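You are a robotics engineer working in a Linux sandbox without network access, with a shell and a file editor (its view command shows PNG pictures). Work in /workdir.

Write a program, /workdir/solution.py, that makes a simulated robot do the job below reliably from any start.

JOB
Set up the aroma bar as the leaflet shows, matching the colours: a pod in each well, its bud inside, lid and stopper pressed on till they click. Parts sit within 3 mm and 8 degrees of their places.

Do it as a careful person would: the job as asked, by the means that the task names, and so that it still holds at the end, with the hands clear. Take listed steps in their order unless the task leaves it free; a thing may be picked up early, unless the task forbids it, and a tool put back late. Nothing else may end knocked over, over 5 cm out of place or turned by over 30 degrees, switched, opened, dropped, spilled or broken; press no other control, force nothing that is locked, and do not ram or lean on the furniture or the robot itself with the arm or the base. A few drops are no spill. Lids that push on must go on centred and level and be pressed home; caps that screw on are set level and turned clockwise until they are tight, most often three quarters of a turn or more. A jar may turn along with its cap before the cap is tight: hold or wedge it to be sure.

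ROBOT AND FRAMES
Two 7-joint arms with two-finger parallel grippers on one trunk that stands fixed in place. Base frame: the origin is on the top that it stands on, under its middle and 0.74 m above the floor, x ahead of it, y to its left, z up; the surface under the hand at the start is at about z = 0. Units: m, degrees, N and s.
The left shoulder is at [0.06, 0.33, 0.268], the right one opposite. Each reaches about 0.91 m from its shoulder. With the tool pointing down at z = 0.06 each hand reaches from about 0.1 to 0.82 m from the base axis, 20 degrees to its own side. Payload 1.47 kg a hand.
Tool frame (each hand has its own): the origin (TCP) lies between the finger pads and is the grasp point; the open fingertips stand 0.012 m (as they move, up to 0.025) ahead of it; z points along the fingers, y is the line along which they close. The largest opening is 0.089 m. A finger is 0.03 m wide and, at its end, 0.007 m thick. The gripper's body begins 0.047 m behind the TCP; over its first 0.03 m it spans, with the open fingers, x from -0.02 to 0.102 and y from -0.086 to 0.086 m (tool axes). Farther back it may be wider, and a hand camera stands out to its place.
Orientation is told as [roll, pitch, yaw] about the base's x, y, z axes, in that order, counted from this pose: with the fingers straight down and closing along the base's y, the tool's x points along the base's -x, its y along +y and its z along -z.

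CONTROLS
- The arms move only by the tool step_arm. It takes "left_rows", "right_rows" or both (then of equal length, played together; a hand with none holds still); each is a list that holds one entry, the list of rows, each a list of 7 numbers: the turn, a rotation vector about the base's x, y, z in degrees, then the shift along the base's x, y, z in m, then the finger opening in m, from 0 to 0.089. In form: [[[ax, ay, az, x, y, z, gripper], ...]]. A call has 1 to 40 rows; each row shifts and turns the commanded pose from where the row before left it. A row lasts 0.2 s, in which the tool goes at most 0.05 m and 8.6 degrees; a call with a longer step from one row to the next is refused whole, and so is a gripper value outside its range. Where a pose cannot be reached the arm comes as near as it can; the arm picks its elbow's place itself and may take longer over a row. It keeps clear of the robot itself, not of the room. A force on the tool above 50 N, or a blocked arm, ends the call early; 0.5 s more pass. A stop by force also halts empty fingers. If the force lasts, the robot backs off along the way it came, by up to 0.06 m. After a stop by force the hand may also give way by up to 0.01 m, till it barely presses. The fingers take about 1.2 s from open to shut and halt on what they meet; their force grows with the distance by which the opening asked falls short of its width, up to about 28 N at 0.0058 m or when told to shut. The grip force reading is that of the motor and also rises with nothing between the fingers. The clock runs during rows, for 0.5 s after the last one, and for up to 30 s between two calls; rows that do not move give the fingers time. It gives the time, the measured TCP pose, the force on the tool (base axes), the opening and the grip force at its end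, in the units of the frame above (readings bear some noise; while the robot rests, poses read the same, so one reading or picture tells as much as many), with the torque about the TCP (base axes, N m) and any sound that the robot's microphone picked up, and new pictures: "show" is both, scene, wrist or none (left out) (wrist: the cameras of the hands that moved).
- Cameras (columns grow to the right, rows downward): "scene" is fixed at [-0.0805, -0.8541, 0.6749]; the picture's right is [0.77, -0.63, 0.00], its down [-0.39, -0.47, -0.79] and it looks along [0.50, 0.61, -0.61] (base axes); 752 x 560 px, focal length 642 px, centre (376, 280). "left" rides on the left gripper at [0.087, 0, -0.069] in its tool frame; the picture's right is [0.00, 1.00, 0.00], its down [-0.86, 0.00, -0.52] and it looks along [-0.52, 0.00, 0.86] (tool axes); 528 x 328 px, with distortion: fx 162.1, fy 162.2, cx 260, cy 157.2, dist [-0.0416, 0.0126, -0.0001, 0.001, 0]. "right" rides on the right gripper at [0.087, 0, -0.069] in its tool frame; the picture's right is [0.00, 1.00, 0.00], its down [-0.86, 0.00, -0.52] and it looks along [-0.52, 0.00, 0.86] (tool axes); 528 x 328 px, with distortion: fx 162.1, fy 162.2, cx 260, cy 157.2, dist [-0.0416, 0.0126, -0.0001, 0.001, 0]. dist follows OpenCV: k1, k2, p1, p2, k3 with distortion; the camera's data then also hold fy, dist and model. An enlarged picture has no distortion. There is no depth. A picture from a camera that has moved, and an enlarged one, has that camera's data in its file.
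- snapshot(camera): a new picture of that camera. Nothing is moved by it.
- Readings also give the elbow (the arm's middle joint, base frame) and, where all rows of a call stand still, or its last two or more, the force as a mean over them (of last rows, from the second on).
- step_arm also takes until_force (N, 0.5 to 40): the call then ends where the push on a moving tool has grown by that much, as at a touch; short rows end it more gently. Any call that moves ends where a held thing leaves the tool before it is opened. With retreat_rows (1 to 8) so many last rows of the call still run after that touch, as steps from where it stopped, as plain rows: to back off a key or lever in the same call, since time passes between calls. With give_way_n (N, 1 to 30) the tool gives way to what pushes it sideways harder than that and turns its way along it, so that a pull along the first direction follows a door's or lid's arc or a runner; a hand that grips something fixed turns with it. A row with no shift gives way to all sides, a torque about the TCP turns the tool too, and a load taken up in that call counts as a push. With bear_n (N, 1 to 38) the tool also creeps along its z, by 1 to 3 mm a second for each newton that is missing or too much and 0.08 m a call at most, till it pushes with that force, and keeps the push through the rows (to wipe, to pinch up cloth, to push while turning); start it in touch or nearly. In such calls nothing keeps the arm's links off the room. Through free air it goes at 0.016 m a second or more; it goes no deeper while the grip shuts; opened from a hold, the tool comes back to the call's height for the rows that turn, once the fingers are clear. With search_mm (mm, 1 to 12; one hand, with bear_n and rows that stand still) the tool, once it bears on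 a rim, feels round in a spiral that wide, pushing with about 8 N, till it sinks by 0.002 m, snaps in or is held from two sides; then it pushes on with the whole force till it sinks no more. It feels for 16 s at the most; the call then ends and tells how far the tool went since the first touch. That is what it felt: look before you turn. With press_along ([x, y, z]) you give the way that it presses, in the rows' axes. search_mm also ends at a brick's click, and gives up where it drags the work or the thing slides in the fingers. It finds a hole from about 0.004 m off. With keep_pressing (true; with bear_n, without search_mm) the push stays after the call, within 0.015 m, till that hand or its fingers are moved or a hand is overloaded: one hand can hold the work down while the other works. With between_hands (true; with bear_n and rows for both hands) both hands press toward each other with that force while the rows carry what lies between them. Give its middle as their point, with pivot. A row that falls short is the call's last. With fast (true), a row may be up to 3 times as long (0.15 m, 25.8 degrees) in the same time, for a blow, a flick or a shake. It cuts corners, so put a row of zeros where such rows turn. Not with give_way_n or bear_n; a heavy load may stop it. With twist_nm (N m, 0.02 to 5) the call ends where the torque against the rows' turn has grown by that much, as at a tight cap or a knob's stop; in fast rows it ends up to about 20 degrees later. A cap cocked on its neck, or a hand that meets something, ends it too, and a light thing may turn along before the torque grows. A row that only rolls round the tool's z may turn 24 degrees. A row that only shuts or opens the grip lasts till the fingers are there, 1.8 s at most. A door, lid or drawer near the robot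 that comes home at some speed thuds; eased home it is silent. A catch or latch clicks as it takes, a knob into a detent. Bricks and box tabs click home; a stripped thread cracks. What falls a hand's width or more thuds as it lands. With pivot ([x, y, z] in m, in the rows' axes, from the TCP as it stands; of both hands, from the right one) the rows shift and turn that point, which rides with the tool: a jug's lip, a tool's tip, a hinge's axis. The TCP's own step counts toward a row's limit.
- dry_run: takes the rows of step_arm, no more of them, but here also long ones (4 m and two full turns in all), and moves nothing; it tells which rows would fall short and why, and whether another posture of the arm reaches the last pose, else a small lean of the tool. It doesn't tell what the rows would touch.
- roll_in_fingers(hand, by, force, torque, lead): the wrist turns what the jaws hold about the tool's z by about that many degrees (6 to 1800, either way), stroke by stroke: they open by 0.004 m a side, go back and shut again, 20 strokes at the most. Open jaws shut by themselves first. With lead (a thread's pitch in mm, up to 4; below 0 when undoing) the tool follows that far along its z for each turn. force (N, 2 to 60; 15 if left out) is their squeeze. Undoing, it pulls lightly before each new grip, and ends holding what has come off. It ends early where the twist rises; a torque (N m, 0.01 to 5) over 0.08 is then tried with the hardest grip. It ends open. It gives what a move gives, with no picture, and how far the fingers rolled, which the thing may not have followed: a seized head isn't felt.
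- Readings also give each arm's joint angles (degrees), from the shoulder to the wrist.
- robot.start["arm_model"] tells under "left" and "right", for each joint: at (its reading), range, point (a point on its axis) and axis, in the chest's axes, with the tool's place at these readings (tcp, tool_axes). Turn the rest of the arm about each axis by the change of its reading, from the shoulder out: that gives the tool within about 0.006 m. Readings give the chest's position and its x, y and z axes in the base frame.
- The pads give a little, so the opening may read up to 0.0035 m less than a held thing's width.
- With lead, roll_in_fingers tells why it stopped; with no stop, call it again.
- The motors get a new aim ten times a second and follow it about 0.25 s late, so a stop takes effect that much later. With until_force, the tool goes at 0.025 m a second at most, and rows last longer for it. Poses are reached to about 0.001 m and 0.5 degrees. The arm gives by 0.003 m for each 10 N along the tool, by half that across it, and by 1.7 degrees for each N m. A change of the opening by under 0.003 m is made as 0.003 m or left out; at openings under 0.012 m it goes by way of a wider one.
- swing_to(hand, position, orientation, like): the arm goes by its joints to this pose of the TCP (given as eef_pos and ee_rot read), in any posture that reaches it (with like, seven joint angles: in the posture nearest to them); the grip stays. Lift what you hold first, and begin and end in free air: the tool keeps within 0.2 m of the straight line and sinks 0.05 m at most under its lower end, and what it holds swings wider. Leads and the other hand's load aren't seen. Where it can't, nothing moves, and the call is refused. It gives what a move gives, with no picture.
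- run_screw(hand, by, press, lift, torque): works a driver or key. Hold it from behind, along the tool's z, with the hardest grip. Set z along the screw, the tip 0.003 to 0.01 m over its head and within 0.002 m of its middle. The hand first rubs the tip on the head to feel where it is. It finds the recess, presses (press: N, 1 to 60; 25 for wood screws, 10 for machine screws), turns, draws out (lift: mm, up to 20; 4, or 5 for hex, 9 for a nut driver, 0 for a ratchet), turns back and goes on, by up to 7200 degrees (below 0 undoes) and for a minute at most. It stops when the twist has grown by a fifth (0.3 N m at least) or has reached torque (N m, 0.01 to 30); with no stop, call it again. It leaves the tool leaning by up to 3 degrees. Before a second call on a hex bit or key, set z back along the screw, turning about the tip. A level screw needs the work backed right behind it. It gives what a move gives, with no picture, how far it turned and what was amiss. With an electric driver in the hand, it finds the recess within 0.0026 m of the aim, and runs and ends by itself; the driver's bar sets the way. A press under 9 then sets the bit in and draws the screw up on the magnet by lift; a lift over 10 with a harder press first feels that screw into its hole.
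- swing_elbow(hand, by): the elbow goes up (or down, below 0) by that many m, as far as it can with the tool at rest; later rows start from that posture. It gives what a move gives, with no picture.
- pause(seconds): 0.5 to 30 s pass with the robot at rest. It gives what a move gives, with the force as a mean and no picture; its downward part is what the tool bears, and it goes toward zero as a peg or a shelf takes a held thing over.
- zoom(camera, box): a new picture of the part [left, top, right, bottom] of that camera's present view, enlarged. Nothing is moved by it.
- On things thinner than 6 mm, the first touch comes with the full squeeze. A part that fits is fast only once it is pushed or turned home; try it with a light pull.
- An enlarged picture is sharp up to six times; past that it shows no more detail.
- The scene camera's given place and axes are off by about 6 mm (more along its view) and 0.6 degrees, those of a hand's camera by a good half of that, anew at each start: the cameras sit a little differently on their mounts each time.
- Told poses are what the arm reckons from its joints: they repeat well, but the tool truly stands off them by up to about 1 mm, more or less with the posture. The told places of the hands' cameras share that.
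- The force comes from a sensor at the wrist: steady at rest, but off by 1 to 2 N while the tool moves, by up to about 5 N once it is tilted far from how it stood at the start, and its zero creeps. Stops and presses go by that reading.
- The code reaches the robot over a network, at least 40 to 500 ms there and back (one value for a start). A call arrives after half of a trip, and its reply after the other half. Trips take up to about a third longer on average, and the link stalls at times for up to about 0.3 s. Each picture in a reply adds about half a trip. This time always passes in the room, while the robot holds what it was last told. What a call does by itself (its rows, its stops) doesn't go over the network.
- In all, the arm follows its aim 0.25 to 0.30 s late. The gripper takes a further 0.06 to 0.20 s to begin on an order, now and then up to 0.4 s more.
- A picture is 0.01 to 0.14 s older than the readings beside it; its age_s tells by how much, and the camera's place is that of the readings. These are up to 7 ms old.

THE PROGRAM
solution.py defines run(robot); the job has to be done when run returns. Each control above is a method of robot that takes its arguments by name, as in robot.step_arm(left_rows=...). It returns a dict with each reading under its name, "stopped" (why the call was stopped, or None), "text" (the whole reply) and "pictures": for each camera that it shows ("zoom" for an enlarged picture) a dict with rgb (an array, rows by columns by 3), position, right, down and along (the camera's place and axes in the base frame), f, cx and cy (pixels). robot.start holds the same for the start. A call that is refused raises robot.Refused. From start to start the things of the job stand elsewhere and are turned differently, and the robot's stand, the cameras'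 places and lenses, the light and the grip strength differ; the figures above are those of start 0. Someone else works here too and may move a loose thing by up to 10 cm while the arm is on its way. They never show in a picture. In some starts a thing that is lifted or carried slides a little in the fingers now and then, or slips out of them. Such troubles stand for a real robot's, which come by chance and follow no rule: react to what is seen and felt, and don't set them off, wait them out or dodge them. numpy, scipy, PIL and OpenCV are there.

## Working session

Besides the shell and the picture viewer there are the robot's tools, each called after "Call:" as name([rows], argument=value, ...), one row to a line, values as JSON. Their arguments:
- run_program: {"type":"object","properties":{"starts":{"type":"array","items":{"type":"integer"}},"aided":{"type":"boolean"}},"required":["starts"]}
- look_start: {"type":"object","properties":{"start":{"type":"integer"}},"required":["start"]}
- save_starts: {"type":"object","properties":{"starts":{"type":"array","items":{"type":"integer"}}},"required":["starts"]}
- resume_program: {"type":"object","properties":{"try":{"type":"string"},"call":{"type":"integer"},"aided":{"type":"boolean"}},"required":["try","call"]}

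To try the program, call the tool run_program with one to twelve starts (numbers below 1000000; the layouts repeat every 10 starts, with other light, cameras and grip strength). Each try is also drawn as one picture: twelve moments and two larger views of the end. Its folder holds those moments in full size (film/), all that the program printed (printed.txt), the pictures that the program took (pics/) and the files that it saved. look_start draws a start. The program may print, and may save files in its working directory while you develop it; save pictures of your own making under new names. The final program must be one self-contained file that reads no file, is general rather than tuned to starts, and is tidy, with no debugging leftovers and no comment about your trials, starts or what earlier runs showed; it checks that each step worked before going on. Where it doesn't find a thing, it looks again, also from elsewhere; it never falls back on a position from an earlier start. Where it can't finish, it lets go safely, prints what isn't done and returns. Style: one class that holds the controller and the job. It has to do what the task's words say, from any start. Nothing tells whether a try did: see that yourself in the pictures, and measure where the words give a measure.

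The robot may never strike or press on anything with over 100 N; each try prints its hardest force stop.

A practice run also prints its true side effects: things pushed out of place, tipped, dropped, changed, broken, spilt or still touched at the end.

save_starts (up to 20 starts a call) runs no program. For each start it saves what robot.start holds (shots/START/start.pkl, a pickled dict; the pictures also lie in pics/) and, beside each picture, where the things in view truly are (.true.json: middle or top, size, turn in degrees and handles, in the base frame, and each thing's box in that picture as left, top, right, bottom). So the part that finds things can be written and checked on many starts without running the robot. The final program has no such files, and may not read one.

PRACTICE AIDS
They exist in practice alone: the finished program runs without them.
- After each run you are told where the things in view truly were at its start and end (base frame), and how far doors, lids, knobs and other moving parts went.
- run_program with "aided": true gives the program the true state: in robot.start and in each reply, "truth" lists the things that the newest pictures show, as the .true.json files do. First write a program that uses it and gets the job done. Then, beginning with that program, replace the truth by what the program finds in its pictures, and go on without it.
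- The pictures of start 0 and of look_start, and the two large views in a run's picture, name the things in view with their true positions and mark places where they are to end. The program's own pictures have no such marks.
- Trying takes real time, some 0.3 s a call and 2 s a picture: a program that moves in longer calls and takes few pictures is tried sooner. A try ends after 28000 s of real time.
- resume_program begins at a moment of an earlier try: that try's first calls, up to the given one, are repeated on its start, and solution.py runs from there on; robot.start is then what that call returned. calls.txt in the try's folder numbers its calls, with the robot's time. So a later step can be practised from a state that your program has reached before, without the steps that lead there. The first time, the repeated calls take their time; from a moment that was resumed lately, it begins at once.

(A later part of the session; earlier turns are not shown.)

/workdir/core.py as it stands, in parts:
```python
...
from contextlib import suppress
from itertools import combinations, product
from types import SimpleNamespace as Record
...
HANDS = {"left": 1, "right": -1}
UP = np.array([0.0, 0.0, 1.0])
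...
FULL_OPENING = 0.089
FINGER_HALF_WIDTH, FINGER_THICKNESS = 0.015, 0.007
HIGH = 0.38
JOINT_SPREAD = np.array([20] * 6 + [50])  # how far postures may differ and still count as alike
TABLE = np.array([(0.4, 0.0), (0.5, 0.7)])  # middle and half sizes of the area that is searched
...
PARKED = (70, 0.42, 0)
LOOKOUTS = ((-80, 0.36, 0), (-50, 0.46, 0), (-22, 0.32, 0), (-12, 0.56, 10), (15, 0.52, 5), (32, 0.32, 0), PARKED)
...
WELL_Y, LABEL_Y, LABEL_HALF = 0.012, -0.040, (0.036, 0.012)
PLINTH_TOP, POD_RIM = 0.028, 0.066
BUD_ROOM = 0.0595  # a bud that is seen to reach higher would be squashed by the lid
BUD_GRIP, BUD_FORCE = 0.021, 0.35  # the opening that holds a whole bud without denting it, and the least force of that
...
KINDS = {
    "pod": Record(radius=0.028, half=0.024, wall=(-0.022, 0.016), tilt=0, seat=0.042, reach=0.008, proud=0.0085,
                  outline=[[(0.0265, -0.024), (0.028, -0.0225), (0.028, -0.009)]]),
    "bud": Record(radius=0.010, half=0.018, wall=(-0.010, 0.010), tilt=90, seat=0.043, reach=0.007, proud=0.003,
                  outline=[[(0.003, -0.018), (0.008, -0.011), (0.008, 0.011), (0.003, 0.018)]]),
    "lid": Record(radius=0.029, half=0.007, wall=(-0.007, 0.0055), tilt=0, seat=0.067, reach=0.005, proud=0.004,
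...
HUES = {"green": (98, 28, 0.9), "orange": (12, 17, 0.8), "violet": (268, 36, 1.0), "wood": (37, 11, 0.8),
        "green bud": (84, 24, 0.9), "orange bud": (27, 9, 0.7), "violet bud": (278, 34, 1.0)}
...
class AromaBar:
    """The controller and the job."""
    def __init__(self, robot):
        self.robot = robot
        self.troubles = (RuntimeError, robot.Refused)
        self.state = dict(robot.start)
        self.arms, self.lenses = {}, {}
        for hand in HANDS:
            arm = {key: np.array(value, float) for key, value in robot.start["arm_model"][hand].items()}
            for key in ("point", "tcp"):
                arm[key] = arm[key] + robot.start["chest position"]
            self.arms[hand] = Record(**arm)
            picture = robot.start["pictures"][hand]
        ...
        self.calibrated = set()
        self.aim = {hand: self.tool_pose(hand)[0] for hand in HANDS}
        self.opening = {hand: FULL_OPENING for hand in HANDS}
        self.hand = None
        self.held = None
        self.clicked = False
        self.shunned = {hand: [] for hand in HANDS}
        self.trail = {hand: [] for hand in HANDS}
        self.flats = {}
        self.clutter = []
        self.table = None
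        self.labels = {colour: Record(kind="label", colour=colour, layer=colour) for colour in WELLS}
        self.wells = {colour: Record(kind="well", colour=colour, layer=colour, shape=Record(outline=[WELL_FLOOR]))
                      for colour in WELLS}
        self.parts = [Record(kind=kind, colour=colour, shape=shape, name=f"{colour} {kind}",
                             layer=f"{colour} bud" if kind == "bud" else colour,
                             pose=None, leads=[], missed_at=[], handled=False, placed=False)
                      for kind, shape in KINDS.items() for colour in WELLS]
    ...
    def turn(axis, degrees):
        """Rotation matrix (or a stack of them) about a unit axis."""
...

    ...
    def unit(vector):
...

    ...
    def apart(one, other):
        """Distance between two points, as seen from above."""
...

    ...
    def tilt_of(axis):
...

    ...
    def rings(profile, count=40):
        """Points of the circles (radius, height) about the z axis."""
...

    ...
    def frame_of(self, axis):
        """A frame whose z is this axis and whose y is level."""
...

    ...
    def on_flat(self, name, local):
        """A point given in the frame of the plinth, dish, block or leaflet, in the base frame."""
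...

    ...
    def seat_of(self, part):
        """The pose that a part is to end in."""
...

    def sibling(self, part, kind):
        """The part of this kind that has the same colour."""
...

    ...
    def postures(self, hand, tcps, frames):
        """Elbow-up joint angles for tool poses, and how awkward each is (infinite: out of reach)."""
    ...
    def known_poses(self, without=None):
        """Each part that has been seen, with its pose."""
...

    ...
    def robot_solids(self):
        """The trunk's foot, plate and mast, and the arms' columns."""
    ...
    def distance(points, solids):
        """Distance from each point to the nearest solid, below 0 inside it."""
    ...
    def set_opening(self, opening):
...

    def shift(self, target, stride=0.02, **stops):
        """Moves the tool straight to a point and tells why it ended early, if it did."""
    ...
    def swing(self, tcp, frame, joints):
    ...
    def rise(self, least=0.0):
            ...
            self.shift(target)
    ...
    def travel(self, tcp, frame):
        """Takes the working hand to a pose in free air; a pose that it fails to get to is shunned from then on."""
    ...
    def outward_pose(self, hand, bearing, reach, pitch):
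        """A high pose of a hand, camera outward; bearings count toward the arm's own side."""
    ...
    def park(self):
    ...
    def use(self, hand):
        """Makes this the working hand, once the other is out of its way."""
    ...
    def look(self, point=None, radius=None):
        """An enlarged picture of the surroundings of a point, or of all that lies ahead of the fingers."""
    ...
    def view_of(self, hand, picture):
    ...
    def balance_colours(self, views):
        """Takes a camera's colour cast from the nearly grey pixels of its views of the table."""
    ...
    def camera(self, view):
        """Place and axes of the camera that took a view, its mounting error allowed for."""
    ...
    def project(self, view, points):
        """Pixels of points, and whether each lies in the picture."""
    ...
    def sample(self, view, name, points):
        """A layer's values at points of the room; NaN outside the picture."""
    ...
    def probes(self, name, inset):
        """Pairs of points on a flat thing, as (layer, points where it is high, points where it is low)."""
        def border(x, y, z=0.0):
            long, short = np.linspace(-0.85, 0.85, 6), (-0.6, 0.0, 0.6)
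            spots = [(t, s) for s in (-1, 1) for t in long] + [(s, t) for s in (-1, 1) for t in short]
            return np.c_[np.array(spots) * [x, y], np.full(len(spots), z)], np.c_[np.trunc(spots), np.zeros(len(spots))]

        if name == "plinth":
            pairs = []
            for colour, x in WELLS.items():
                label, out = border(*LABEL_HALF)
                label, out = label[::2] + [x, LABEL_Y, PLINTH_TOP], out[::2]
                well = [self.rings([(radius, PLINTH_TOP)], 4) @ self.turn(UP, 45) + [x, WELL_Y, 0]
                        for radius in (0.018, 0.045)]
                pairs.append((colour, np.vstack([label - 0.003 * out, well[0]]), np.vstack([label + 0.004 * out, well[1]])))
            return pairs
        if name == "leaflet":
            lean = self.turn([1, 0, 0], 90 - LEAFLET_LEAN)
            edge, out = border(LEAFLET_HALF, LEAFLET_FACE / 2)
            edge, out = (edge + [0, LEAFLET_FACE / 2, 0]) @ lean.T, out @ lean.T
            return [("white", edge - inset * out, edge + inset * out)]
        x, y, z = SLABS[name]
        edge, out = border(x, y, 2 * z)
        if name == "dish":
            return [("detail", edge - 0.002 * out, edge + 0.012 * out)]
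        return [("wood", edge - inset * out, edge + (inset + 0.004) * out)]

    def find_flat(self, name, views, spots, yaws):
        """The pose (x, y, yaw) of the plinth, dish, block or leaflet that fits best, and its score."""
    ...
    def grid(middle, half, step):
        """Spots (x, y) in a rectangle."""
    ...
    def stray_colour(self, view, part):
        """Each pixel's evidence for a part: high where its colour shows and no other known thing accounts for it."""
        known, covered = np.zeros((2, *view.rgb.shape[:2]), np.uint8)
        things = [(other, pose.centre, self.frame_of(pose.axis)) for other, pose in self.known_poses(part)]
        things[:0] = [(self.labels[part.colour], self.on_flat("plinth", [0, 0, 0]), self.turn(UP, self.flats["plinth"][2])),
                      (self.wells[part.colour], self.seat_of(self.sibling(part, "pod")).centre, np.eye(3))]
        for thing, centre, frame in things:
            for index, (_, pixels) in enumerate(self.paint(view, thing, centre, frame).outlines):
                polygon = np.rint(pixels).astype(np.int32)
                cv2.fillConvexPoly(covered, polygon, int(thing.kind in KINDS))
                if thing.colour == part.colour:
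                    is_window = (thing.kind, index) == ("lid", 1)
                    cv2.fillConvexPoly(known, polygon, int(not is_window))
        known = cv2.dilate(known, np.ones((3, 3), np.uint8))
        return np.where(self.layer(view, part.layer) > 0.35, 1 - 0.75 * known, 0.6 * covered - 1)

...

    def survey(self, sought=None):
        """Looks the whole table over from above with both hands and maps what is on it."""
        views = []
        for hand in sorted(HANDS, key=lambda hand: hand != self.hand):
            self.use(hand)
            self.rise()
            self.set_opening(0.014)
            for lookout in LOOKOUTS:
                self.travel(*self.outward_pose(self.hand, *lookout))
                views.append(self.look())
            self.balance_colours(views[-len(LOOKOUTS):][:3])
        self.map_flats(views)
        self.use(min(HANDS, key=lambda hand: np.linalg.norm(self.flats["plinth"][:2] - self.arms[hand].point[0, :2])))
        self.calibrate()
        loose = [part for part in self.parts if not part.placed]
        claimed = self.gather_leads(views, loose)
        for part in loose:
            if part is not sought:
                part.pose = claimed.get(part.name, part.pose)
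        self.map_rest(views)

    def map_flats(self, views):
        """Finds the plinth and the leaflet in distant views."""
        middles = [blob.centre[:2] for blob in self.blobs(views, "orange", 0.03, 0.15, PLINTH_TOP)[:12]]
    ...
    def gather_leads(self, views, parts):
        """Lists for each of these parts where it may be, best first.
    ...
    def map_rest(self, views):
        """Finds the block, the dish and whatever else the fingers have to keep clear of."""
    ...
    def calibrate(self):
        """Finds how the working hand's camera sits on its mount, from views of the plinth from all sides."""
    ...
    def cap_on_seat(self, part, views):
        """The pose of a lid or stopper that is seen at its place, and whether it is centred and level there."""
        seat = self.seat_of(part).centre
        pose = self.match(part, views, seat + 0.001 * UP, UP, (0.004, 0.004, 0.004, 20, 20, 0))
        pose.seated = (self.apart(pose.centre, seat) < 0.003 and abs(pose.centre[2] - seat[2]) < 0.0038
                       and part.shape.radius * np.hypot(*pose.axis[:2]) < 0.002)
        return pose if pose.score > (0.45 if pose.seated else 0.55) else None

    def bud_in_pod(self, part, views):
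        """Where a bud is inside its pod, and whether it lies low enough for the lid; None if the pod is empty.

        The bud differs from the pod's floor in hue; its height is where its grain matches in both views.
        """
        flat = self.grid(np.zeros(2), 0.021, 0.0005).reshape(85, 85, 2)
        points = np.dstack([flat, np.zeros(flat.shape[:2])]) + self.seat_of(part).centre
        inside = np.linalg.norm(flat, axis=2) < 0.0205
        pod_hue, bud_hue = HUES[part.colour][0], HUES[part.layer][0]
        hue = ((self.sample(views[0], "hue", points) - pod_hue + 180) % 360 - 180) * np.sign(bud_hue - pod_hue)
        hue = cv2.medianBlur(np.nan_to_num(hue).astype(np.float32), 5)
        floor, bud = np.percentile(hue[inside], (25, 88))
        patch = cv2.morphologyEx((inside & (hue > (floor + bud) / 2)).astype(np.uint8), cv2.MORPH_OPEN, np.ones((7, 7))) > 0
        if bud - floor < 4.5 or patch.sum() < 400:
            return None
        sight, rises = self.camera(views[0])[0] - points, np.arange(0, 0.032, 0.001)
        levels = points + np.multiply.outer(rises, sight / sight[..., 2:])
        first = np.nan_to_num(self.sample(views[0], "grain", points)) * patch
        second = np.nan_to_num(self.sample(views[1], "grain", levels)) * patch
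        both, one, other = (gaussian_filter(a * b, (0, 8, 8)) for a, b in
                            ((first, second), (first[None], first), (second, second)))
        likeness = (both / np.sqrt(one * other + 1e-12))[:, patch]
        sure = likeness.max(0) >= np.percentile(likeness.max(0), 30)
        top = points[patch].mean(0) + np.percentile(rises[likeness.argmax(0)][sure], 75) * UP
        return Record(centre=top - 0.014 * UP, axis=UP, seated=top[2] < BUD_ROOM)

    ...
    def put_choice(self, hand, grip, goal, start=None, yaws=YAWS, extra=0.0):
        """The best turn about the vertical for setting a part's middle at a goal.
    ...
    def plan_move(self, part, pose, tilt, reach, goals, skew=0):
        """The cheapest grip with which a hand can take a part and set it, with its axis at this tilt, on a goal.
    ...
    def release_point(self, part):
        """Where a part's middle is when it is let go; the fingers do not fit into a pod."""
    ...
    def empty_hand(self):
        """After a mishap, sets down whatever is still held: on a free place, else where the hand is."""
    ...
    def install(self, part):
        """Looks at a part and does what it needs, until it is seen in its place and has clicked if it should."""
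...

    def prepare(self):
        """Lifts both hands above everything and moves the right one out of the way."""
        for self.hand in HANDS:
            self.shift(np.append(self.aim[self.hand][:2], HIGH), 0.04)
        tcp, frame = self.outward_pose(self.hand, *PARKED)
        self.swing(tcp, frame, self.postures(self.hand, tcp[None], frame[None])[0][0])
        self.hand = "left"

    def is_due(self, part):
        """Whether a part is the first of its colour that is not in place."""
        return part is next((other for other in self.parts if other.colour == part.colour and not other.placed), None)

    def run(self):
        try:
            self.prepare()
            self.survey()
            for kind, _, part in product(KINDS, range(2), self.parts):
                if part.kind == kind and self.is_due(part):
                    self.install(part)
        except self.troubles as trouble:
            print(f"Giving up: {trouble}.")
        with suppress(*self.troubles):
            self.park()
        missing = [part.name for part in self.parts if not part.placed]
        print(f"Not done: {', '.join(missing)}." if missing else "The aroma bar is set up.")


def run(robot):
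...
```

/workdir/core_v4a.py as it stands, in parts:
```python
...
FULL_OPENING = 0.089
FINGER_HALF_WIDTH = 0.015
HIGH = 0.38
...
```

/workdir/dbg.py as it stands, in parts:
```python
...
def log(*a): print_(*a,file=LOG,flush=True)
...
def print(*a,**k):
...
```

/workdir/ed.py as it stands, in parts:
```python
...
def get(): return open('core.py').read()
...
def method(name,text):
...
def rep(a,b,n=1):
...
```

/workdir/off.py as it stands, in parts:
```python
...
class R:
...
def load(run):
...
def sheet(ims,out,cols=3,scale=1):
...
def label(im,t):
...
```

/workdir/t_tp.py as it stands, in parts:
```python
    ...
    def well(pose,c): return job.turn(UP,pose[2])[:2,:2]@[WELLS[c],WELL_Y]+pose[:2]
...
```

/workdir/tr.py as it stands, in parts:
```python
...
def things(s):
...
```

View /workdir/start0/pics/000_scene.png

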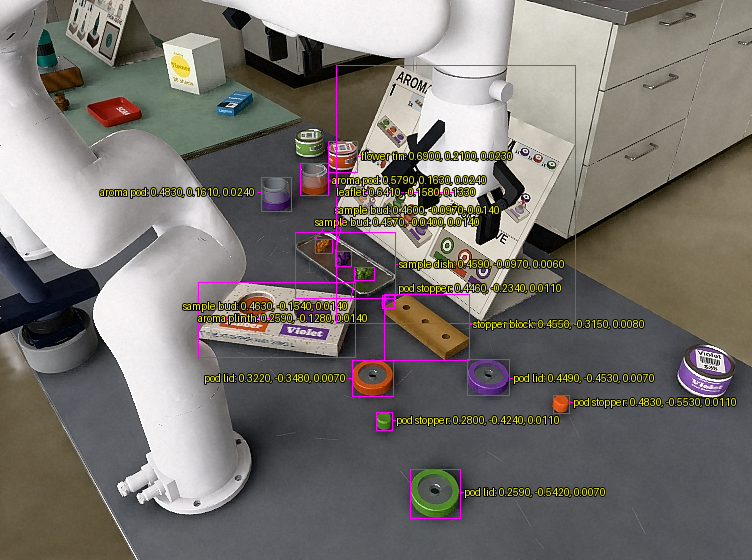

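```bash
cd /workdir && export OMP_NUM_THREADS=1 OPENBLAS_NUM_THREADS=1 && cat off.py | head -40; cat > t2.py <<'E'
import re,glob,numpy as np,collections
B=[];C=collections.defaultdict(list)
for f in sorted(glob.glob('runs/0[34][0-9]_start*/log.txt')):
    if f[5:8]<'035': continue
    for l in open(f):
        m=re.search(r'budtop (\w+) bud \[(.*?)\] \(\[(.*?)\]',l)
        if m: B.append((m[1],eval(m[2])[2],eval(m[3])[2]))
        m=re.search(r'seated \w+ (lid|stopper) (\w+) \[(.*?)\].* tilt (\d+) hd.*sc (\S+) \| err \[(.*?)\] true tilt (\d+)',l)
        if m and int(m[7])<3: o=eval(m[3]);C[m[1]].append((np.hypot(*o[:2]),o[2],int(m[4]),float(m[5])))
for lo,hi in((0,2.5),(2.5,7),(7,20)):
    print(lo,hi,sorted(collections.Counter(round(b[1]) for b in B if lo<=b[2]<hi).items()))
for k,v in C.items(): print(k,len(v));print(np.percentile(v,[0,5,50,95,99,100],axis=0).round(2).T)
E
python3 t2.py
```

```text
import pickle, sys, re, numpy as np, cv2, importlib, time
import core
from core import *
TRUE={'pod':'aroma pod','bud':'sample bud','lid':'pod lid','stopper':'pod stopper','plinth':'aroma plinth','dish':'sample dish','block':'stopper block','leaflet':'leaflet'}
def mm(v): return np.round(np.asarray(v)*1000,1).tolist()
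class R:
    class Refused(Exception): pass
    def __init__(s,n): s.start=pickle.load(open(f'shots/{n%10 if n>59 else n}/start.pkl','rb'))
def load(run):
    import glob
    if isinstance(run,int): run=glob.glob(f'runs/{run:03d}_*')[0].split('/')[-1]
    n=int(re.search(r'start(\d+)',run).group(1))
    job=AromaBar(R(n)); pics=pickle.load(open(f'runs/{run}/pics.pkl','rb'))
    for p in pics:
        p['pic']['rgb']=cv2.imdecode(p['pic']['rgb'],1)
    return job,pics
def view(job,p): return job.view_of(p['hand'],p['pic'])
def truths(pics):
    d={}
    for p in pics:
        for t in p['truth'] or []: d[(t['name'],tuple(t['centre']))]=t
    return list(d.values())
def near(tr,kind,c):
    t=[x for x in tr if x['name']==TRUE[kind]]
    return min(t,key=lambda x:np.linalg.norm(np.array(x['centre'])[:2]-c[:2])) if t else None
def sheet(ims,out,cols=3,scale=1):
    ims=[cv2.resize(i,None,fx=scale,fy=scale,interpolation=cv2.INTER_AREA if scale<1 else cv2.INTER_CUBIC) for i in ims]
    h=max(i.shape[0] for i in ims);w=max(i.shape[1] for i in ims);rows=-(-len(ims)//cols)
    S=np.zeros((rows*h,cols*w,3),np.uint8)
    for k,i in enumerate(ims): S[k//cols*h:k//cols*h+i.shape[0],k%cols*w:k%cols*w+i.shape[1]]=i
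    cv2.imwrite(out,S[...,::-1])
def draw(job,v,im,part,pose,col=(255,255,0)):
    for _,px in job.paint(v,part,pose.centre,job.frame_of(pose.axis)).outlines:
        cv2.polylines(im,[np.rint(px*8).astype(np.int32)],True,col,1,cv2.LINE_AA,3)
def label(im,t):
    cv2.putText(im,t,(3,16),0,0.55,(0,0,0),3);cv2.putText(im,t,(3,16),0,0.55,(255,255,0),1);return im
if __name__=='__main__':
    job,pics=load(int(sys.argv[1]) if sys.argv[1].isdigit() else sys.argv[1])
    if len(sys.argv)==2:
        for k,p in enumerate(pics): print(p['n'],p['hand'],p['tag'],end='; ')
0 2.5 [(44, 1), (48, 1), (49, 5), (50, 21), (51, 33), (52, 38), (53, 24), (54, 15), (55, 9)]
2.5 7 [(52, 1), (53, 1), (56, 1), (57, 1)]
7 20 [(57, 1), (63, 2), (64, 5), (65, 5), (66, 15), (67, 10), (68, 6), (69, 3)]
lid 129
[[0.1  0.25 0.81 1.49 1.66 1.9 ]
 [0.6  1.   1.5  2.36 2.8  2.9 ]
 [0.   1.   1.   2.   2.   2.  ]
 [0.77 0.79 0.83 0.87 0.88 0.89]]
stopper 125
[[ 0.14  0.22  0.81  1.59  1.76  2.1 ]
 [ 0.2   0.92  1.7   2.58  2.95  3.1 ]
 [ 0.    0.    2.    8.   12.52 13.  ]
 [ 0.73  0.75  0.81  0.86  0.88  0.89]]
```

```bash
cd /workdir && export OMP_NUM_THREADS=1 OPENBLAS_NUM_THREADS=1 && sed -n 40,70p off.py; cat > t_bud.py <<'E'
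from off import *
import glob,os
def cases():
    if os.path.exists('v/buds.pkl'): return pickle.load(open('v/buds.pkl','rb'))
    out=[]
    for f in sorted(glob.glob('runs/0[345][0-9]_start*/log.txt')):
        if f[5:8]<'035' or f[5:8] in('036','037'): continue
        ms=[m for m in (re.search(r'\[(\d+) \d+s\]   budtop (\w+) bud (\[.*?\]|False) (?:\(\[(.*?)\])?',l) for l in open(f)) if m]
        if not ms: continue
        pics=pickle.load(open(f[:-7]+'pics.pkl','rb'));by={p['n']:p for p in pics}
        job=AromaBar(R(0))
        for h in HANDS:
            sv=[p for p in pics if p['hand']==h and p['tag']==['survey']][:3]
            job.balance_colours([job.view_of(h,dict(p['pic'],rgb=cv2.imdecode(p['pic']['rgb'],1))) for p in sv])
        for m in ms:
            ps=[p for p in pics if p['n']<=int(m[1])][-2:]
            out.append(dict(name=f[5:-8]+':'+m[1],colour=m[2],pics=ps,true=eval(m[4]) if m[4] else None,gains=dict(job.gains)))
    pickle.dump(out,open('v/buds.pkl','wb'));return out
def setup(job,c):
    job.gains=c['gains'];p=c['pics'][-1];job.flats=dict(p['flats']);job.hand=p['hand'];job.mount_error[p['hand']]=p['mount']
    part=next(q for q in job.parts if q.name==c['colour']+' bud')
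    return part,[job.view_of(p['hand'],dict(p['pic'],rgb=cv2.imdecode(p['pic']['rgb'],1))) for p in c['pics']]
def crop(job,v,pt):
    px=job.project(v,pt)[0];r=int(0.036*v.f/np.linalg.norm(v.place-pt))
    return cv2.resize((cv2.getRectSubPix(v.rgb,(2*r,2*r),tuple(map(float,px)))*255).astype(np.uint8),(200,200))
if __name__=='__main__':
    job=AromaBar(R(0));ims=[];import collections;D=collections.defaultdict(list)
    for c in cases():
        part,vs=setup(job,c);r=job.bud_in_pod(part,vs);top=r and round((r.centre[2]+0.014)*1000)
        t=c['true'];cls='empty' if t is None or np.hypot(*t[:2])>20 else 'flat' if t[2]<2.5 else 'mid' if t[2]<7 else 'up'
        D[cls].append(top or 0)
        if cls=='mid' or cls=='up' and (not top or top<61) or cls=='flat' and (not top or top<49 or top>55):
            ims+=[label(crop(job,v,job.seat_of(part).centre+0.015*UP),f"{c['name'][9:]} {top} {t[2]}") for v in vs]
    for k,v in D.items(): print(k,sorted(collections.Counter(v).items()))
    sheet(ims[:24],'v/o.png',6)
E
python3 t_bud.py
```

```text
        for k,p in enumerate(pics): print(p['n'],p['hand'],p['tag'],end='; ')
    else:
        a,b=int(sys.argv[2]),int(sys.argv[3])
        sel=[p for p in pics if a<=p['n']<=b and (len(sys.argv)<7 or sys.argv[6] in str(p['tag']))]
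        sheet([label(p['pic']['rgb'].copy(),f"{p['n']} {p['tag'][-1:]}") for p in sel],'v/o.png',int(sys.argv[4]),float(sys.argv[5]))
def prep(job,pics):
    for h in HANDS:
        sv=[view(job,p) for p in pics if p['hand']==h and p['tag'][-1:]==['survey']][:3]
        if sv: job.balance_colours(sv)
def at(job,pics,*ns):
    sel=[p for p in pics if p['n'] in ns]
    for p in sel: job.mount_error[p['hand']]=p['mount'];job.flats=dict(p['flats']);job.hand=p['hand']
    return sel,[view(job,p) for p in sel]
def part_of(job,name): return [p for p in job.parts if p.name==name][0]
def gray(l,k=300): return np.repeat(np.clip(l*k,0,255).astype(np.uint8)[...,None],3,2)
flat [(44, 1), (48, 1), (49, 5), (50, 21), (51, 33), (52, 38), (53, 24), (54, 15), (55, 9)]
up [(57, 1), (63, 3), (64, 4), (65, 5), (66, 15), (67, 10), (68, 6), (69, 3)]
empty [(0, 31)]
mid [(52, 1), (53, 1), (56, 1), (57, 1)]
```

View /workdir/v/o.png

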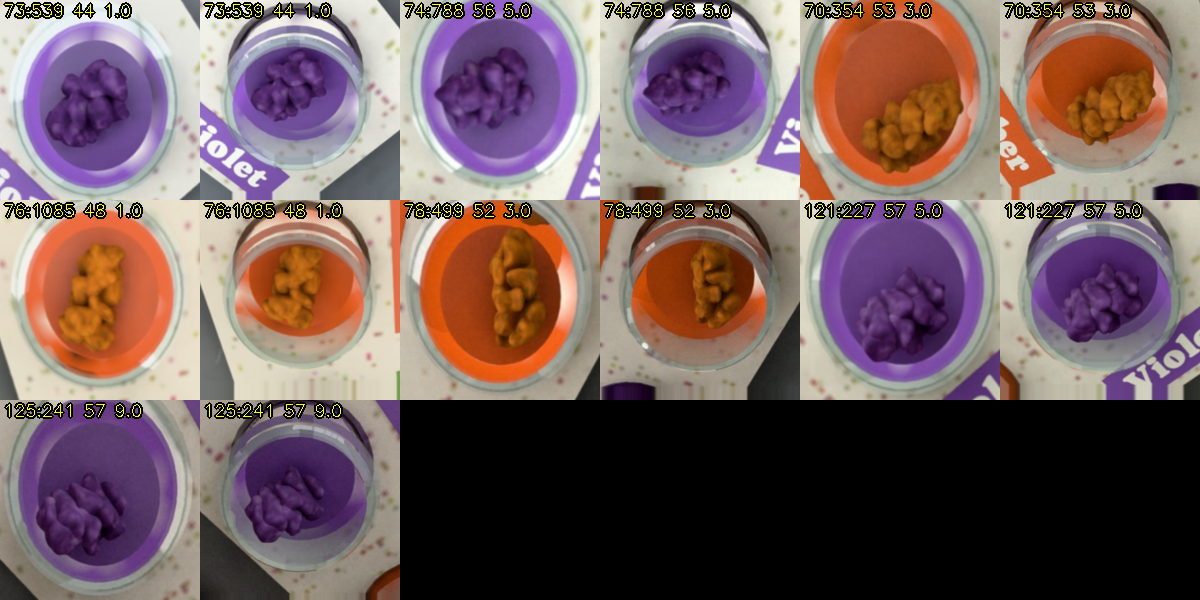

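```bash
cd /workdir && export OMP_NUM_THREADS=1 OPENBLAS_NUM_THREADS=1 && cat > t1.py <<'E'
from t_bud import *
import collections
def meas(self,part,views):
    flat = self.grid(np.zeros(2), 0.021, 0.0005).reshape(85, 85, 2)
    points = np.dstack([flat, np.zeros(flat.shape[:2])]) + self.seat_of(part).centre
    inside = np.linalg.norm(flat, axis=2) < 0.0205
    pod_hue, bud_hue = HUES[part.colour][0], HUES[part.layer][0]
    hue = ((self.sample(views[0], "hue", points) - pod_hue + 180) % 360 - 180) * np.sign(bud_hue - pod_hue)
    hue = cv2.medianBlur(np.nan_to_num(hue).astype(np.float32), 5)
    floor, bud = np.percentile(hue[inside], (25, 88))
    patch0 = cv2.morphologyEx((inside & (hue > (floor + bud) / 2)).astype(np.uint8), cv2.MORPH_OPEN, np.ones((7, 7)))
    sight, rises = self.camera(views[0])[0] - points, np.arange(0, 0.032, 0.001)
    levels = points + np.multiply.outer(rises, sight / sight[..., 2:])
    side=self.unit(np.cross(views[1].place-views[0].place,sight[42,42]))
    out={};maps=[]
    F=np.nan_to_num(self.sample(views[0], "grain", points))
    S={o:np.nan_to_num(self.sample(views[1], "grain", levels+o*side)) for o in (-0.001,-0.0005,0,0.0005,0.001)}
    for er in (1,5):
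        patch=cv2.erode(patch0,np.ones((er,er),np.uint8))>0
        first = F*patch;Ls={}
        for o in S:
            second=S[o]*patch
            both, one, other = (gaussian_filter(a * b, (0, 8, 8)) for a, b in ((first, second), (first[None], first), (second, second)))
            Ls[o]=(both / np.sqrt(one * other + 1e-12))
        ob=max(Ls,key=lambda o:Ls[o][:,patch].max(0).mean())
        for nm,o in(('0',0),('s',ob)):
            L=Ls[o][:,patch];sure = L.max(0) >= np.percentile(L.max(0), 30)
            for pc in (75,88): out[er,nm,pc]=43+1000*np.percentile(rises[L.argmax(0)][sure], pc)
            maps.append(cv2.resize(cv2.applyColorMap((Ls[o].argmax(0)*8*patch).astype(np.uint8),cv2.COLORMAP_JET)[...,::-1],(200,200)))
    return out,maps,ob
job=AromaBar(R(0));D=collections.defaultdict(lambda:collections.defaultdict(list));ims=[];OB=[]
for c in cases():
    t=c['true'];cls='empty' if t is None or np.hypot(*t[:2])>20 else 'flat' if t[2]<2.5 else 'mid' if t[2]<7 else 'up'
    if cls=='empty': continue
    part,vs=setup(job,c);o,maps,ob=meas(job,part,vs);OB.append(ob)
    for k,v in o.items(): D[k][cls].append(round(v))
    if c['name'].endswith(('73:539','125:241','121:227')): print(c['name'],ob,np.round(list(o.values())))
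for k,d in D.items(): print(k,'flat',sorted(d['flat'])[:3],sorted(d['flat'])[-8:],'mid',sorted(d['mid']),'up',sorted(d['up'])[:5])
print(collections.Counter(OB))
E
python3 t1.py
```

```text
038_start73:539 0 [44. 44. 44. 44. 44. 44. 44. 44.]
047_start121:227 0 [57. 58. 57. 58. 57. 59. 57. 59.]
047_start125:241 0.0005 [57. 64. 58. 64. 63. 64. 61. 63.]
(1, '0', 75) flat [44, 48, 49] [55, 55, 55, 55, 55, 55, 55, 55] mid [52, 53, 56, 57] up [57, 63, 63, 63, 64]
(1, '0', 88) flat [44, 48, 49] [55, 55, 55, 55, 55, 55, 55, 56] mid [52, 53, 58, 58] up [63, 63, 64, 64, 64]
(1, 's', 75) flat [44, 48, 49] [55, 55, 55, 55, 55, 55, 55, 55] mid [52, 53, 56, 57] up [58, 58, 63, 63, 63]
(1, 's', 88) flat [44, 48, 49] [55, 55, 55, 55, 55, 55, 55, 56] mid [52, 53, 58, 58] up [63, 63, 64, 64, 64]
(5, '0', 75) flat [44, 48, 49] [55, 55, 55, 55, 55, 55, 55, 55] mid [52, 53, 57, 59] up [63, 63, 63, 64, 64]
(5, '0', 88) flat [44, 48, 49] [55, 55, 55, 55, 55, 55, 55, 56] mid [53, 53, 59, 59] up [63, 63, 64, 64, 64]
(5, 's', 75) flat [44, 48, 49] [55, 55, 55, 55, 55, 55, 55, 55] mid [52, 53, 57, 59] up [61, 63, 63, 64, 64]
(5, 's', 88) flat [44, 48, 49] [55, 55, 55, 55, 55, 55, 56, 56] mid [53, 53, 59, 59] up [63, 63, 63, 64, 64]
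Counter({0: 142, 0.0005: 39, -0.0005: 17})
```

```bash
cd /workdir && export OMP_NUM_THREADS=1 OPENBLAS_NUM_THREADS=1 && python3 - <<'E'
from ed import *
rep("[sure], 75) * UP","[sure], 88) * UP")
rep("BUD_ROOM = 0.0595 ","BUD_ROOM = 0.0572 ")
rep("and part.shape.radius * np.hypot(*pose.axis[:2]) < 0.002)",'and self.tilt_of(pose.axis) < (4 if part.kind == "lid" else 22))')
E
sed -n '/INSTALLED green lid/,/INSTALLED orange lid/p' runs/047_start124/log.txt | grep -vE "plinth" | cut -c1-190 | head -12; n=$(grep -B1 "fingers met" runs/047_start124/log.txt | head -1 | sed 's/^\[\([0-9]*\).*/\1/'); sed -n "$((n-3)),$((n+5))p" runs/047_start124/calls.txt; cat > t2.py <<'E'
import re,glob,numpy as np,collections
C=collections.defaultdict(list)
for f in sorted(glob.glob('runs/04[37]_start*/log.txt')):
    for l in open(f):
        m=re.search(r'lastlook (\w+) (\S+) (\[.*\])',l)
        if m: C['ll '+m[1]].append((float(m[2]),np.linalg.norm(eval(m[3]))))
        m=re.search(r'locate \w+ (\w+) \[.*?, (\S+)\] tilt.* sc (\S+) \| err (\[.*?\])',l)
        if m and float(m[2])<30: e=eval(m[4]);C['loc '+m[1]].append((float(m[3]),np.hypot(*e[:2]),abs(e[2])))
        m=re.search(r'seated \w+ pod True.* sc (\S+)',l)
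        if m: C['pod seat'].append((float(m[1]),))
for k,v in sorted(C.items()): print(k,len(v),np.percentile(v,[0,2,10,50,98,100],axis=0).round(2).T.tolist())
E
python3 t2.py
```

```text
[275 442s] INSTALLED green lid cpu 5.0
[280 449s] locate orange lid [491.6, -369.1, 7.0] tilt 0 hd -139 sc 0.80 | err [0.6, 0.9, 0.0] true tilt 0 yaw -45.0
[280 449s]   take right cost 2.0 tilt 0 -> 0 wider -0.0 spot [0.0, 0.0, 16.6] goal [300.5, -303.9, 67.0] [-5.0, 15.0, 0.0, 137.0, -0.0, 28.0, -5.0]
[284 455s]   lastlook lid 0.82 [-0.2, 0.1, 0.0]
PRINT The orange lid: the fingers met something.
[293 470s] locate orange lid [501.1, -319.2, 7.0] tilt 0 hd 95 sc 0.81 | err [0.1, 0.8, 0.0] true tilt 0 yaw -44.0
[293 470s]   take right cost 2.7 tilt 10 -> 10 wider -0.0 spot [-9.0, 0.0, 17.6] goal [300.5, -303.9, 67.0] [3.0, 16.0, 0.0, 136.0, -21.0, 28.0, 97.0]
[297 476s]   lastlook lid 0.79 [-0.1, -0.4, 0.0]
[300 482s]   lastlook lid 0.76 [0.3, 0.0, 0.0]
[302 486s]   held [-9.2, 0.0, 18.0] ('true', [-9.4, 0.5, 17.9], 0) cmd 0.046 0.0581 28.0
[308 494s]   lower [0.7, -0.3, 0.6]
[311 497s]   push 7 [0.3, 0.3, 0.0] z 0.0869 False
281 452.5 s step_arm
282 453.5 s step_arm
283 454.6 s swing_to
284 454.8 s zoom
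285 457.8 s step_arm
286 460.3 s step_arm
287 461.2 s step_arm
288 463.1 s step_arm
289 465.1 s step_arm
ll bud 120 [[0.64, 0.7, 0.74, 0.81, 0.87, 0.88], [0.0, 0.1, 0.22, 0.58, 1.59, 2.14]]
ll lid 183 [[0.57, 0.62, 0.66, 0.84, 0.91, 0.92], [0.0, 0.1, 0.14, 0.5, 1.62, 2.15]]
ll pod 122 [[0.0, 0.56, 0.59, 0.69, 0.82, 0.84], [0.0, 0.1, 0.1, 0.32, 1.26, 1.5]]
ll stopper 198 [[0.0, 0.65, 0.7, 0.94, 0.98, 0.99], [0.0, 0.0, 0.1, 0.5, 1.89, 2.24]]
loc bud 60 [[0.7, 0.71, 0.74, 0.79, 0.84, 0.87], [0.41, 0.53, 0.78, 1.43, 2.15, 2.68], [0.0, 0.0, 0.0, 0.0, 0.0, 0.0]]
loc lid 62 [[0.76, 0.8, 0.82, 0.88, 0.92, 0.92], [0.0, 0.1, 0.2, 0.61, 1.24, 1.72], [0.0, 0.0, 0.0, 0.0, 1.7, 1.9]]
loc pod 61 [[0.6, 0.63, 0.72, 0.77, 0.81, 0.82], [0.1, 0.1, 0.22, 0.6, 1.38, 1.46], [0.0, 0.0, 0.0, 0.0, 0.0, 0.0]]
loc stopper 69 [[0.59, 0.79, 0.9, 0.95, 0.98, 0.98], [0.0, 0.1, 0.22, 0.54, 1.6, 1.64], [0.0, 0.0, 0.5, 0.5, 1.72, 2.4]]
pod seat 68 [[0.55, 0.6, 0.64, 0.69, 0.75, 0.75]]
```

```bash
cd /workdir && export OMP_NUM_THREADS=1 OPENBLAS_NUM_THREADS=1 && python3 - <<'E'
from ed import *
rep("from itertools import combinations, product","from itertools import combinations, cycle, product")
rep("FINGER_HALF_WIDTH, FINGER_THICKNESS = 0.015, 0.007","FINGER_HALF_WIDTH = 0.015")
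rep("HIGH = 0.38\n","HIGH = 0.38  # a height at which the hands pass over everything\n")
rep("self.troubles = (RuntimeError, robot.Refused)","self.troubles = (RuntimeError, robot.Refused, np.linalg.LinAlgError, cv2.error)")
rep("        self.flats = {}\n","        self.sidesteps = cycle((0, 8, 4))\n        self.flats = {}\n")
method('survey','''    def survey(self, sought=None):
        """Looks the whole table over with both hands, from other places than the last time, and maps it."""
        views, sidestep = [], next(self.sidesteps)
        for hand in sorted(HANDS, key=lambda hand: hand != self.hand):
            self.use(hand)
            self.rise()
            self.set_opening(0.014)
            for bearing, reach, pitch in LOOKOUTS:
                with suppress(*self.troubles):
                    self.travel(*self.outward_pose(hand, bearing + sidestep, reach, pitch))
                views.append(self.look())
            self.balance_colours(views[-len(LOOKOUTS):][:3])
        self.map_flats(views)
        self.calibrated = {hand for hand in self.calibrated if self.mount_error[hand].any()}
        self.use(min(HANDS, key=lambda hand: self.apart(self.flats["plinth"], self.arms[hand].point[0])))
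        self.calibrate()
        loose = [part for part in self.parts if not part.placed]
        claimed = self.gather_leads(views, loose)
        for part in loose:
            if part is not sought:
                part.pose = claimed.get(part.name, part.pose)
        self.map_rest(views)
''')
method('prepare','''    def prepare(self):
        """Lifts both hands above everything, moves the right one out of the way and maps the table."""
        for hand in HANDS:
            self.hand = hand
            self.shift(np.append(self.aim[hand][:2], HIGH), 0.04)
        tcp, frame = self.outward_pose("right", *PARKED)
        self.swing(tcp, frame, self.postures("right", tcp[None], frame[None])[0][0])
        self.hand = "left"
        for _ in range(2):
            with suppress(*self.troubles):
                return self.survey()
        return self.survey()
''')
method('run','''    def run(self):
        """Installs the parts kind by kind, with a second round for any that failed, and tells what is not done."""
        try:
            self.prepare()
            for kind, _, part in product(KINDS, range(2), self.parts):
                if part.kind == kind and self.is_due(part):
                    self.install(part)
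        except self.troubles as trouble:
            print(f"Giving up: {trouble}.")
        self.empty_hand()
        with suppress(*self.troubles):
            self.park()
        missing = [part.name for part in self.parts if not part.placed]
        print(f"Not done: {', '.join(missing)}." if missing else "The aroma bar is set up.")
''')
E
python3 -m pyflakes core.py 2>&1 | head; awk 'length>120{print FILENAME":"NR": "length": "$0}' core.py; python3 - <<'E'
import ast,re
s=open('/workdir/core.py').read();t=ast.parse(s)
names=[n.name for n in ast.walk(t) if isinstance(n,ast.FunctionDef)]+re.findall(r'\b[A-Z][A-Z_]+\b',s)
print([n for n in set(names) if len(re.findall(r'\b'+n+r'\b',s))<2])
E
tail -30 core.py
```

```text
python3.13: No module named pyflakes
core.py:580: 123:                 layer = np.log((cv2.GaussianBlur(value, (0, 0), 1.5) + 0.05) / (cv2.GaussianBlur(value, (0, 0), 6) + 0.05))
core.py:679: 124:         drop = self.drop(self.layer(view, part.layer), spots[:, None] + steps[:, None] * normals[:, None], normals[:, None])
core.py:685: 123:         clarity = np.clip((drop[np.arange(len(peak)), peak] / np.maximum(np.abs(expected[:, 0]), 0.5) - 0.05) / 0.08, 0, 1)
core.py:753: 124:                 pairs.append((colour, np.vstack([label - 0.003 * out, well[0]]), np.vstack([label + 0.004 * out, well[1]])))
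core.py:886: 124:         things[:0] = [(self.labels[part.colour], self.on_flat("plinth", [0, 0, 0]), self.turn(UP, self.flats["plinth"][2])),
core.py:1069: 126:                 cost += np.where(sights @ first.sight < 0.96, np.linalg.norm(frames - first.poses[0][1], axis=(1, 2)), np.inf)
core.py:1086: 121:         seen = np.array([self.find_flat("plinth", [view], self.grid(rough, 0.03, 0.01), rough[2:])[0] for view in views])
core.py:1170: 124:         patch = cv2.morphologyEx((inside & (hue > (floor + bud) / 2)).astype(np.uint8), cv2.MORPH_OPEN, np.ones((7, 7))) > 0
core.py:1185: 121:         """The exact pose of a part, and whether that is its place; None if it is not about where it is thought to be."""
core.py:1204: 121:         """Where a part was last seen, what looks like it round there, its own place, and what looks like it anywhere."""
core.py:1324: 121:         return self.distance(path, self.robot_solids()[:3]).min(0) < np.hypot(part.shape.radius, part.shape.half) + 0.003
core.py:1345: 126:         return self.plan_move(part, pose, part.shape.tilt, part.shape.reach, dict.fromkeys(HANDS, [self.release_point(part)]))
core.py:1517: 124:         A part that has slid down in the fingers seems to stand too high; it is in once it sinks well below its first touch.
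['__init__', 'BORDER_REPLICATE', 'INTER_LINEAR', 'MORPH_GRADIENT', 'CHAIN_APPROX_SIMPLE', 'MORPH_OPEN', 'RETR_EXTERNAL']
        tcp, frame = self.outward_pose("right", *PARKED)
        self.swing(tcp, frame, self.postures("right", tcp[None], frame[None])[0][0])
        self.hand = "left"
        for _ in range(2):
            with suppress(*self.troubles):
                return self.survey()
        return self.survey()

    def is_due(self, part):
        """Whether a part is the first of its colour that is not in place."""
        return part is next((other for other in self.parts if other.colour == part.colour and not other.placed), None)

    def run(self):
        """Installs the parts kind by kind, with a second round for any that failed, and tells what is not done."""
        try:
            self.prepare()
            for kind, _, part in product(KINDS, range(2), self.parts):
                if part.kind == kind and self.is_due(part):
                    self.install(part)
        except self.troubles as trouble:
            print(f"Giving up: {trouble}.")
        self.empty_hand()
        with suppress(*self.troubles):
            self.park()
        missing = [part.name for part in self.parts if not part.placed]
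        print(f"Not done: {', '.join(missing)}." if missing else "The aroma bar is set up.")


def run(robot):
    AromaBar(robot).run()
```

```bash
cd /workdir && export OMP_NUM_THREADS=1 OPENBLAS_NUM_THREADS=1 && python3 - <<'E'
from ed import *
rep('''                layer = np.log((cv2.GaussianBlur(value, (0, 0), 1.5) + 0.05) / (cv2.GaussianBlur(value, (0, 0), 6) + 0.05))
''','''                fine, coarse = (cv2.GaussianBlur(value, (0, 0), sigma) + 0.05 for sigma in (1.5, 6))
                layer = np.log(fine / coarse)
''')
rep('''        drop = self.drop(self.layer(view, part.layer), spots[:, None] + steps[:, None] * normals[:, None], normals[:, None])
        drop = np.maximum(drop, 0)
''','''        lines = spots[:, None] + steps[:, None] * normals[:, None]
        drop = np.maximum(self.drop(self.layer(view, part.layer), lines, normals[:, None]), 0)
''')
rep('''        clarity = np.clip((drop[np.arange(len(peak)), peak] / np.maximum(np.abs(expected[:, 0]), 0.5) - 0.05) / 0.08, 0, 1)
''','''        strength = drop[np.arange(len(peak)), peak] / np.maximum(np.abs(expected[:, 0]), 0.5)
        clarity = np.clip((strength - 0.05) / 0.08, 0, 1)
''')
rep('''                well = [self.rings([(radius, PLINTH_TOP)], 4) @ self.turn(UP, 45) + [x, WELL_Y, 0]
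                        for radius in (0.018, 0.045)]
                pairs.append((colour, np.vstack([label - 0.003 * out, well[0]]), np.vstack([label + 0.004 * out, well[1]])))
''','''                well, beside = (self.rings([(radius, PLINTH_TOP)], 4) @ self.turn(UP, 45) + [x, WELL_Y, 0]
                                for radius in (0.018, 0.045))
                pairs.append((colour, np.r_[label - 0.003 * out, well], np.r_[label + 0.004 * out, beside]))
''')
rep('''        things = [(other, pose.centre, self.frame_of(pose.axis)) for other, pose in self.known_poses(part)]
        things[:0] = [(self.labels[part.colour], self.on_flat("plinth", [0, 0, 0]), self.turn(UP, self.flats["plinth"][2])),
                      (self.wells[part.colour], self.seat_of(self.sibling(part, "pod")).centre, np.eye(3))]
''','''        things = [(self.labels[part.colour], self.on_flat("plinth", [0, 0, 0]), self.turn(UP, self.flats["plinth"][2])),
                  (self.wells[part.colour], self.seat_of(self.sibling(part, "pod")).centre, np.eye(3))]
        things += [(other, pose.centre, self.frame_of(pose.axis)) for other, pose in self.known_poses(part)]
''')
rep('''                cost += np.where(sights @ first.sight < 0.96, np.linalg.norm(frames - first.poses[0][1], axis=(1, 2)), np.inf)
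''','''                turned = np.linalg.norm(frames - first.poses[0][1], axis=(1, 2))
                cost += np.where(sights @ first.sight < 0.96, turned, np.inf)
''')
rep('''        seen = np.array([self.find_flat("plinth", [view], self.grid(rough, 0.03, 0.01), rough[2:])[0] for view in views])
''','''        spots = self.grid(rough, 0.03, 0.01)
        seen = np.array([self.find_flat("plinth", [view], spots, rough[2:])[0] for view in views])
''')
rep('''        patch = cv2.morphologyEx((inside & (hue > (floor + bud) / 2)).astype(np.uint8), cv2.MORPH_OPEN, np.ones((7, 7))) > 0
''','''        patch = inside & (hue > (floor + bud) / 2)
        patch = cv2.morphologyEx(patch.astype(np.uint8), cv2.MORPH_OPEN, np.ones((7, 7))) > 0
''')
rep("None if it is not about where it is thought to be.","None if it is not where it is thought to be.")
rep('''"""Where a part was last seen, what looks like it round there, its own place, and what looks like it anywhere."""''','''"""Where a part was last seen, what looks like it round there, its own place, and its likenesses anywhere."""''')
rep('''        return self.distance(path, self.robot_solids()[:3]).min(0) < np.hypot(part.shape.radius, part.shape.half) + 0.003
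''','''        gap = self.distance(path, self.robot_solids()[:3]).min(0)
        return gap < np.hypot(part.shape.radius, part.shape.half) + 0.003
''')
rep('''        return self.plan_move(part, pose, part.shape.tilt, part.shape.reach, dict.fromkeys(HANDS, [self.release_point(part)]))
''','''        goals = dict.fromkeys(HANDS, [self.release_point(part)])
        return self.plan_move(part, pose, part.shape.tilt, part.shape.reach, goals)
''')
rep('''        A part that has slid down in the fingers seems to stand too high; it is in once it sinks well below its first touch.
''','''        A part that has slid down in the fingers seems to stand too high, so it also counts as in
        once it has sunk well below where it first touched.
''')
E
awk 'length>120' core.py; cat > T8.py <<'E'
class T(Dbg):
    maxbad=12
    def __init__(s,r):
        super().__init__(r);s.rng=np.random.default_rng(int(r.start['pictures']['left']['rgb'].sum()));s.todo={p.name for p in s.parts if s.rng.random()<0.6}
    def carry_to_seat(s,p):
        if p.name in s.todo:
            s.todo.remove(p.name);old=s.flats['plinth']
            for _ in range(20):
                a=s.rng.uniform(0,7);r=s.rng.uniform(0.02,0.1);d=np.array([r*np.cos(a),r*np.sin(a),s.rng.uniform(-15,15)]);s.flats['plinth']=old+d
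                if s.put_choice(s.hand,s.held,s.release_point(p)): break
            s.L('  INJECT belief',p.name,d.round(3))
        return super().carry_to_seat(p)
JOB=T
E
python3 mock.py "[0,5]" | cut -c1-200; cp core.py core_v9.py; cat core.py dbg.py T8.py > solution.py
```

```text
0: ok n=341 cpu=18 
5: ok n=296 cpu=33 noway right [54.9, -109.4, 90.5] -> [-60.0, -122.8, 90.5]
```

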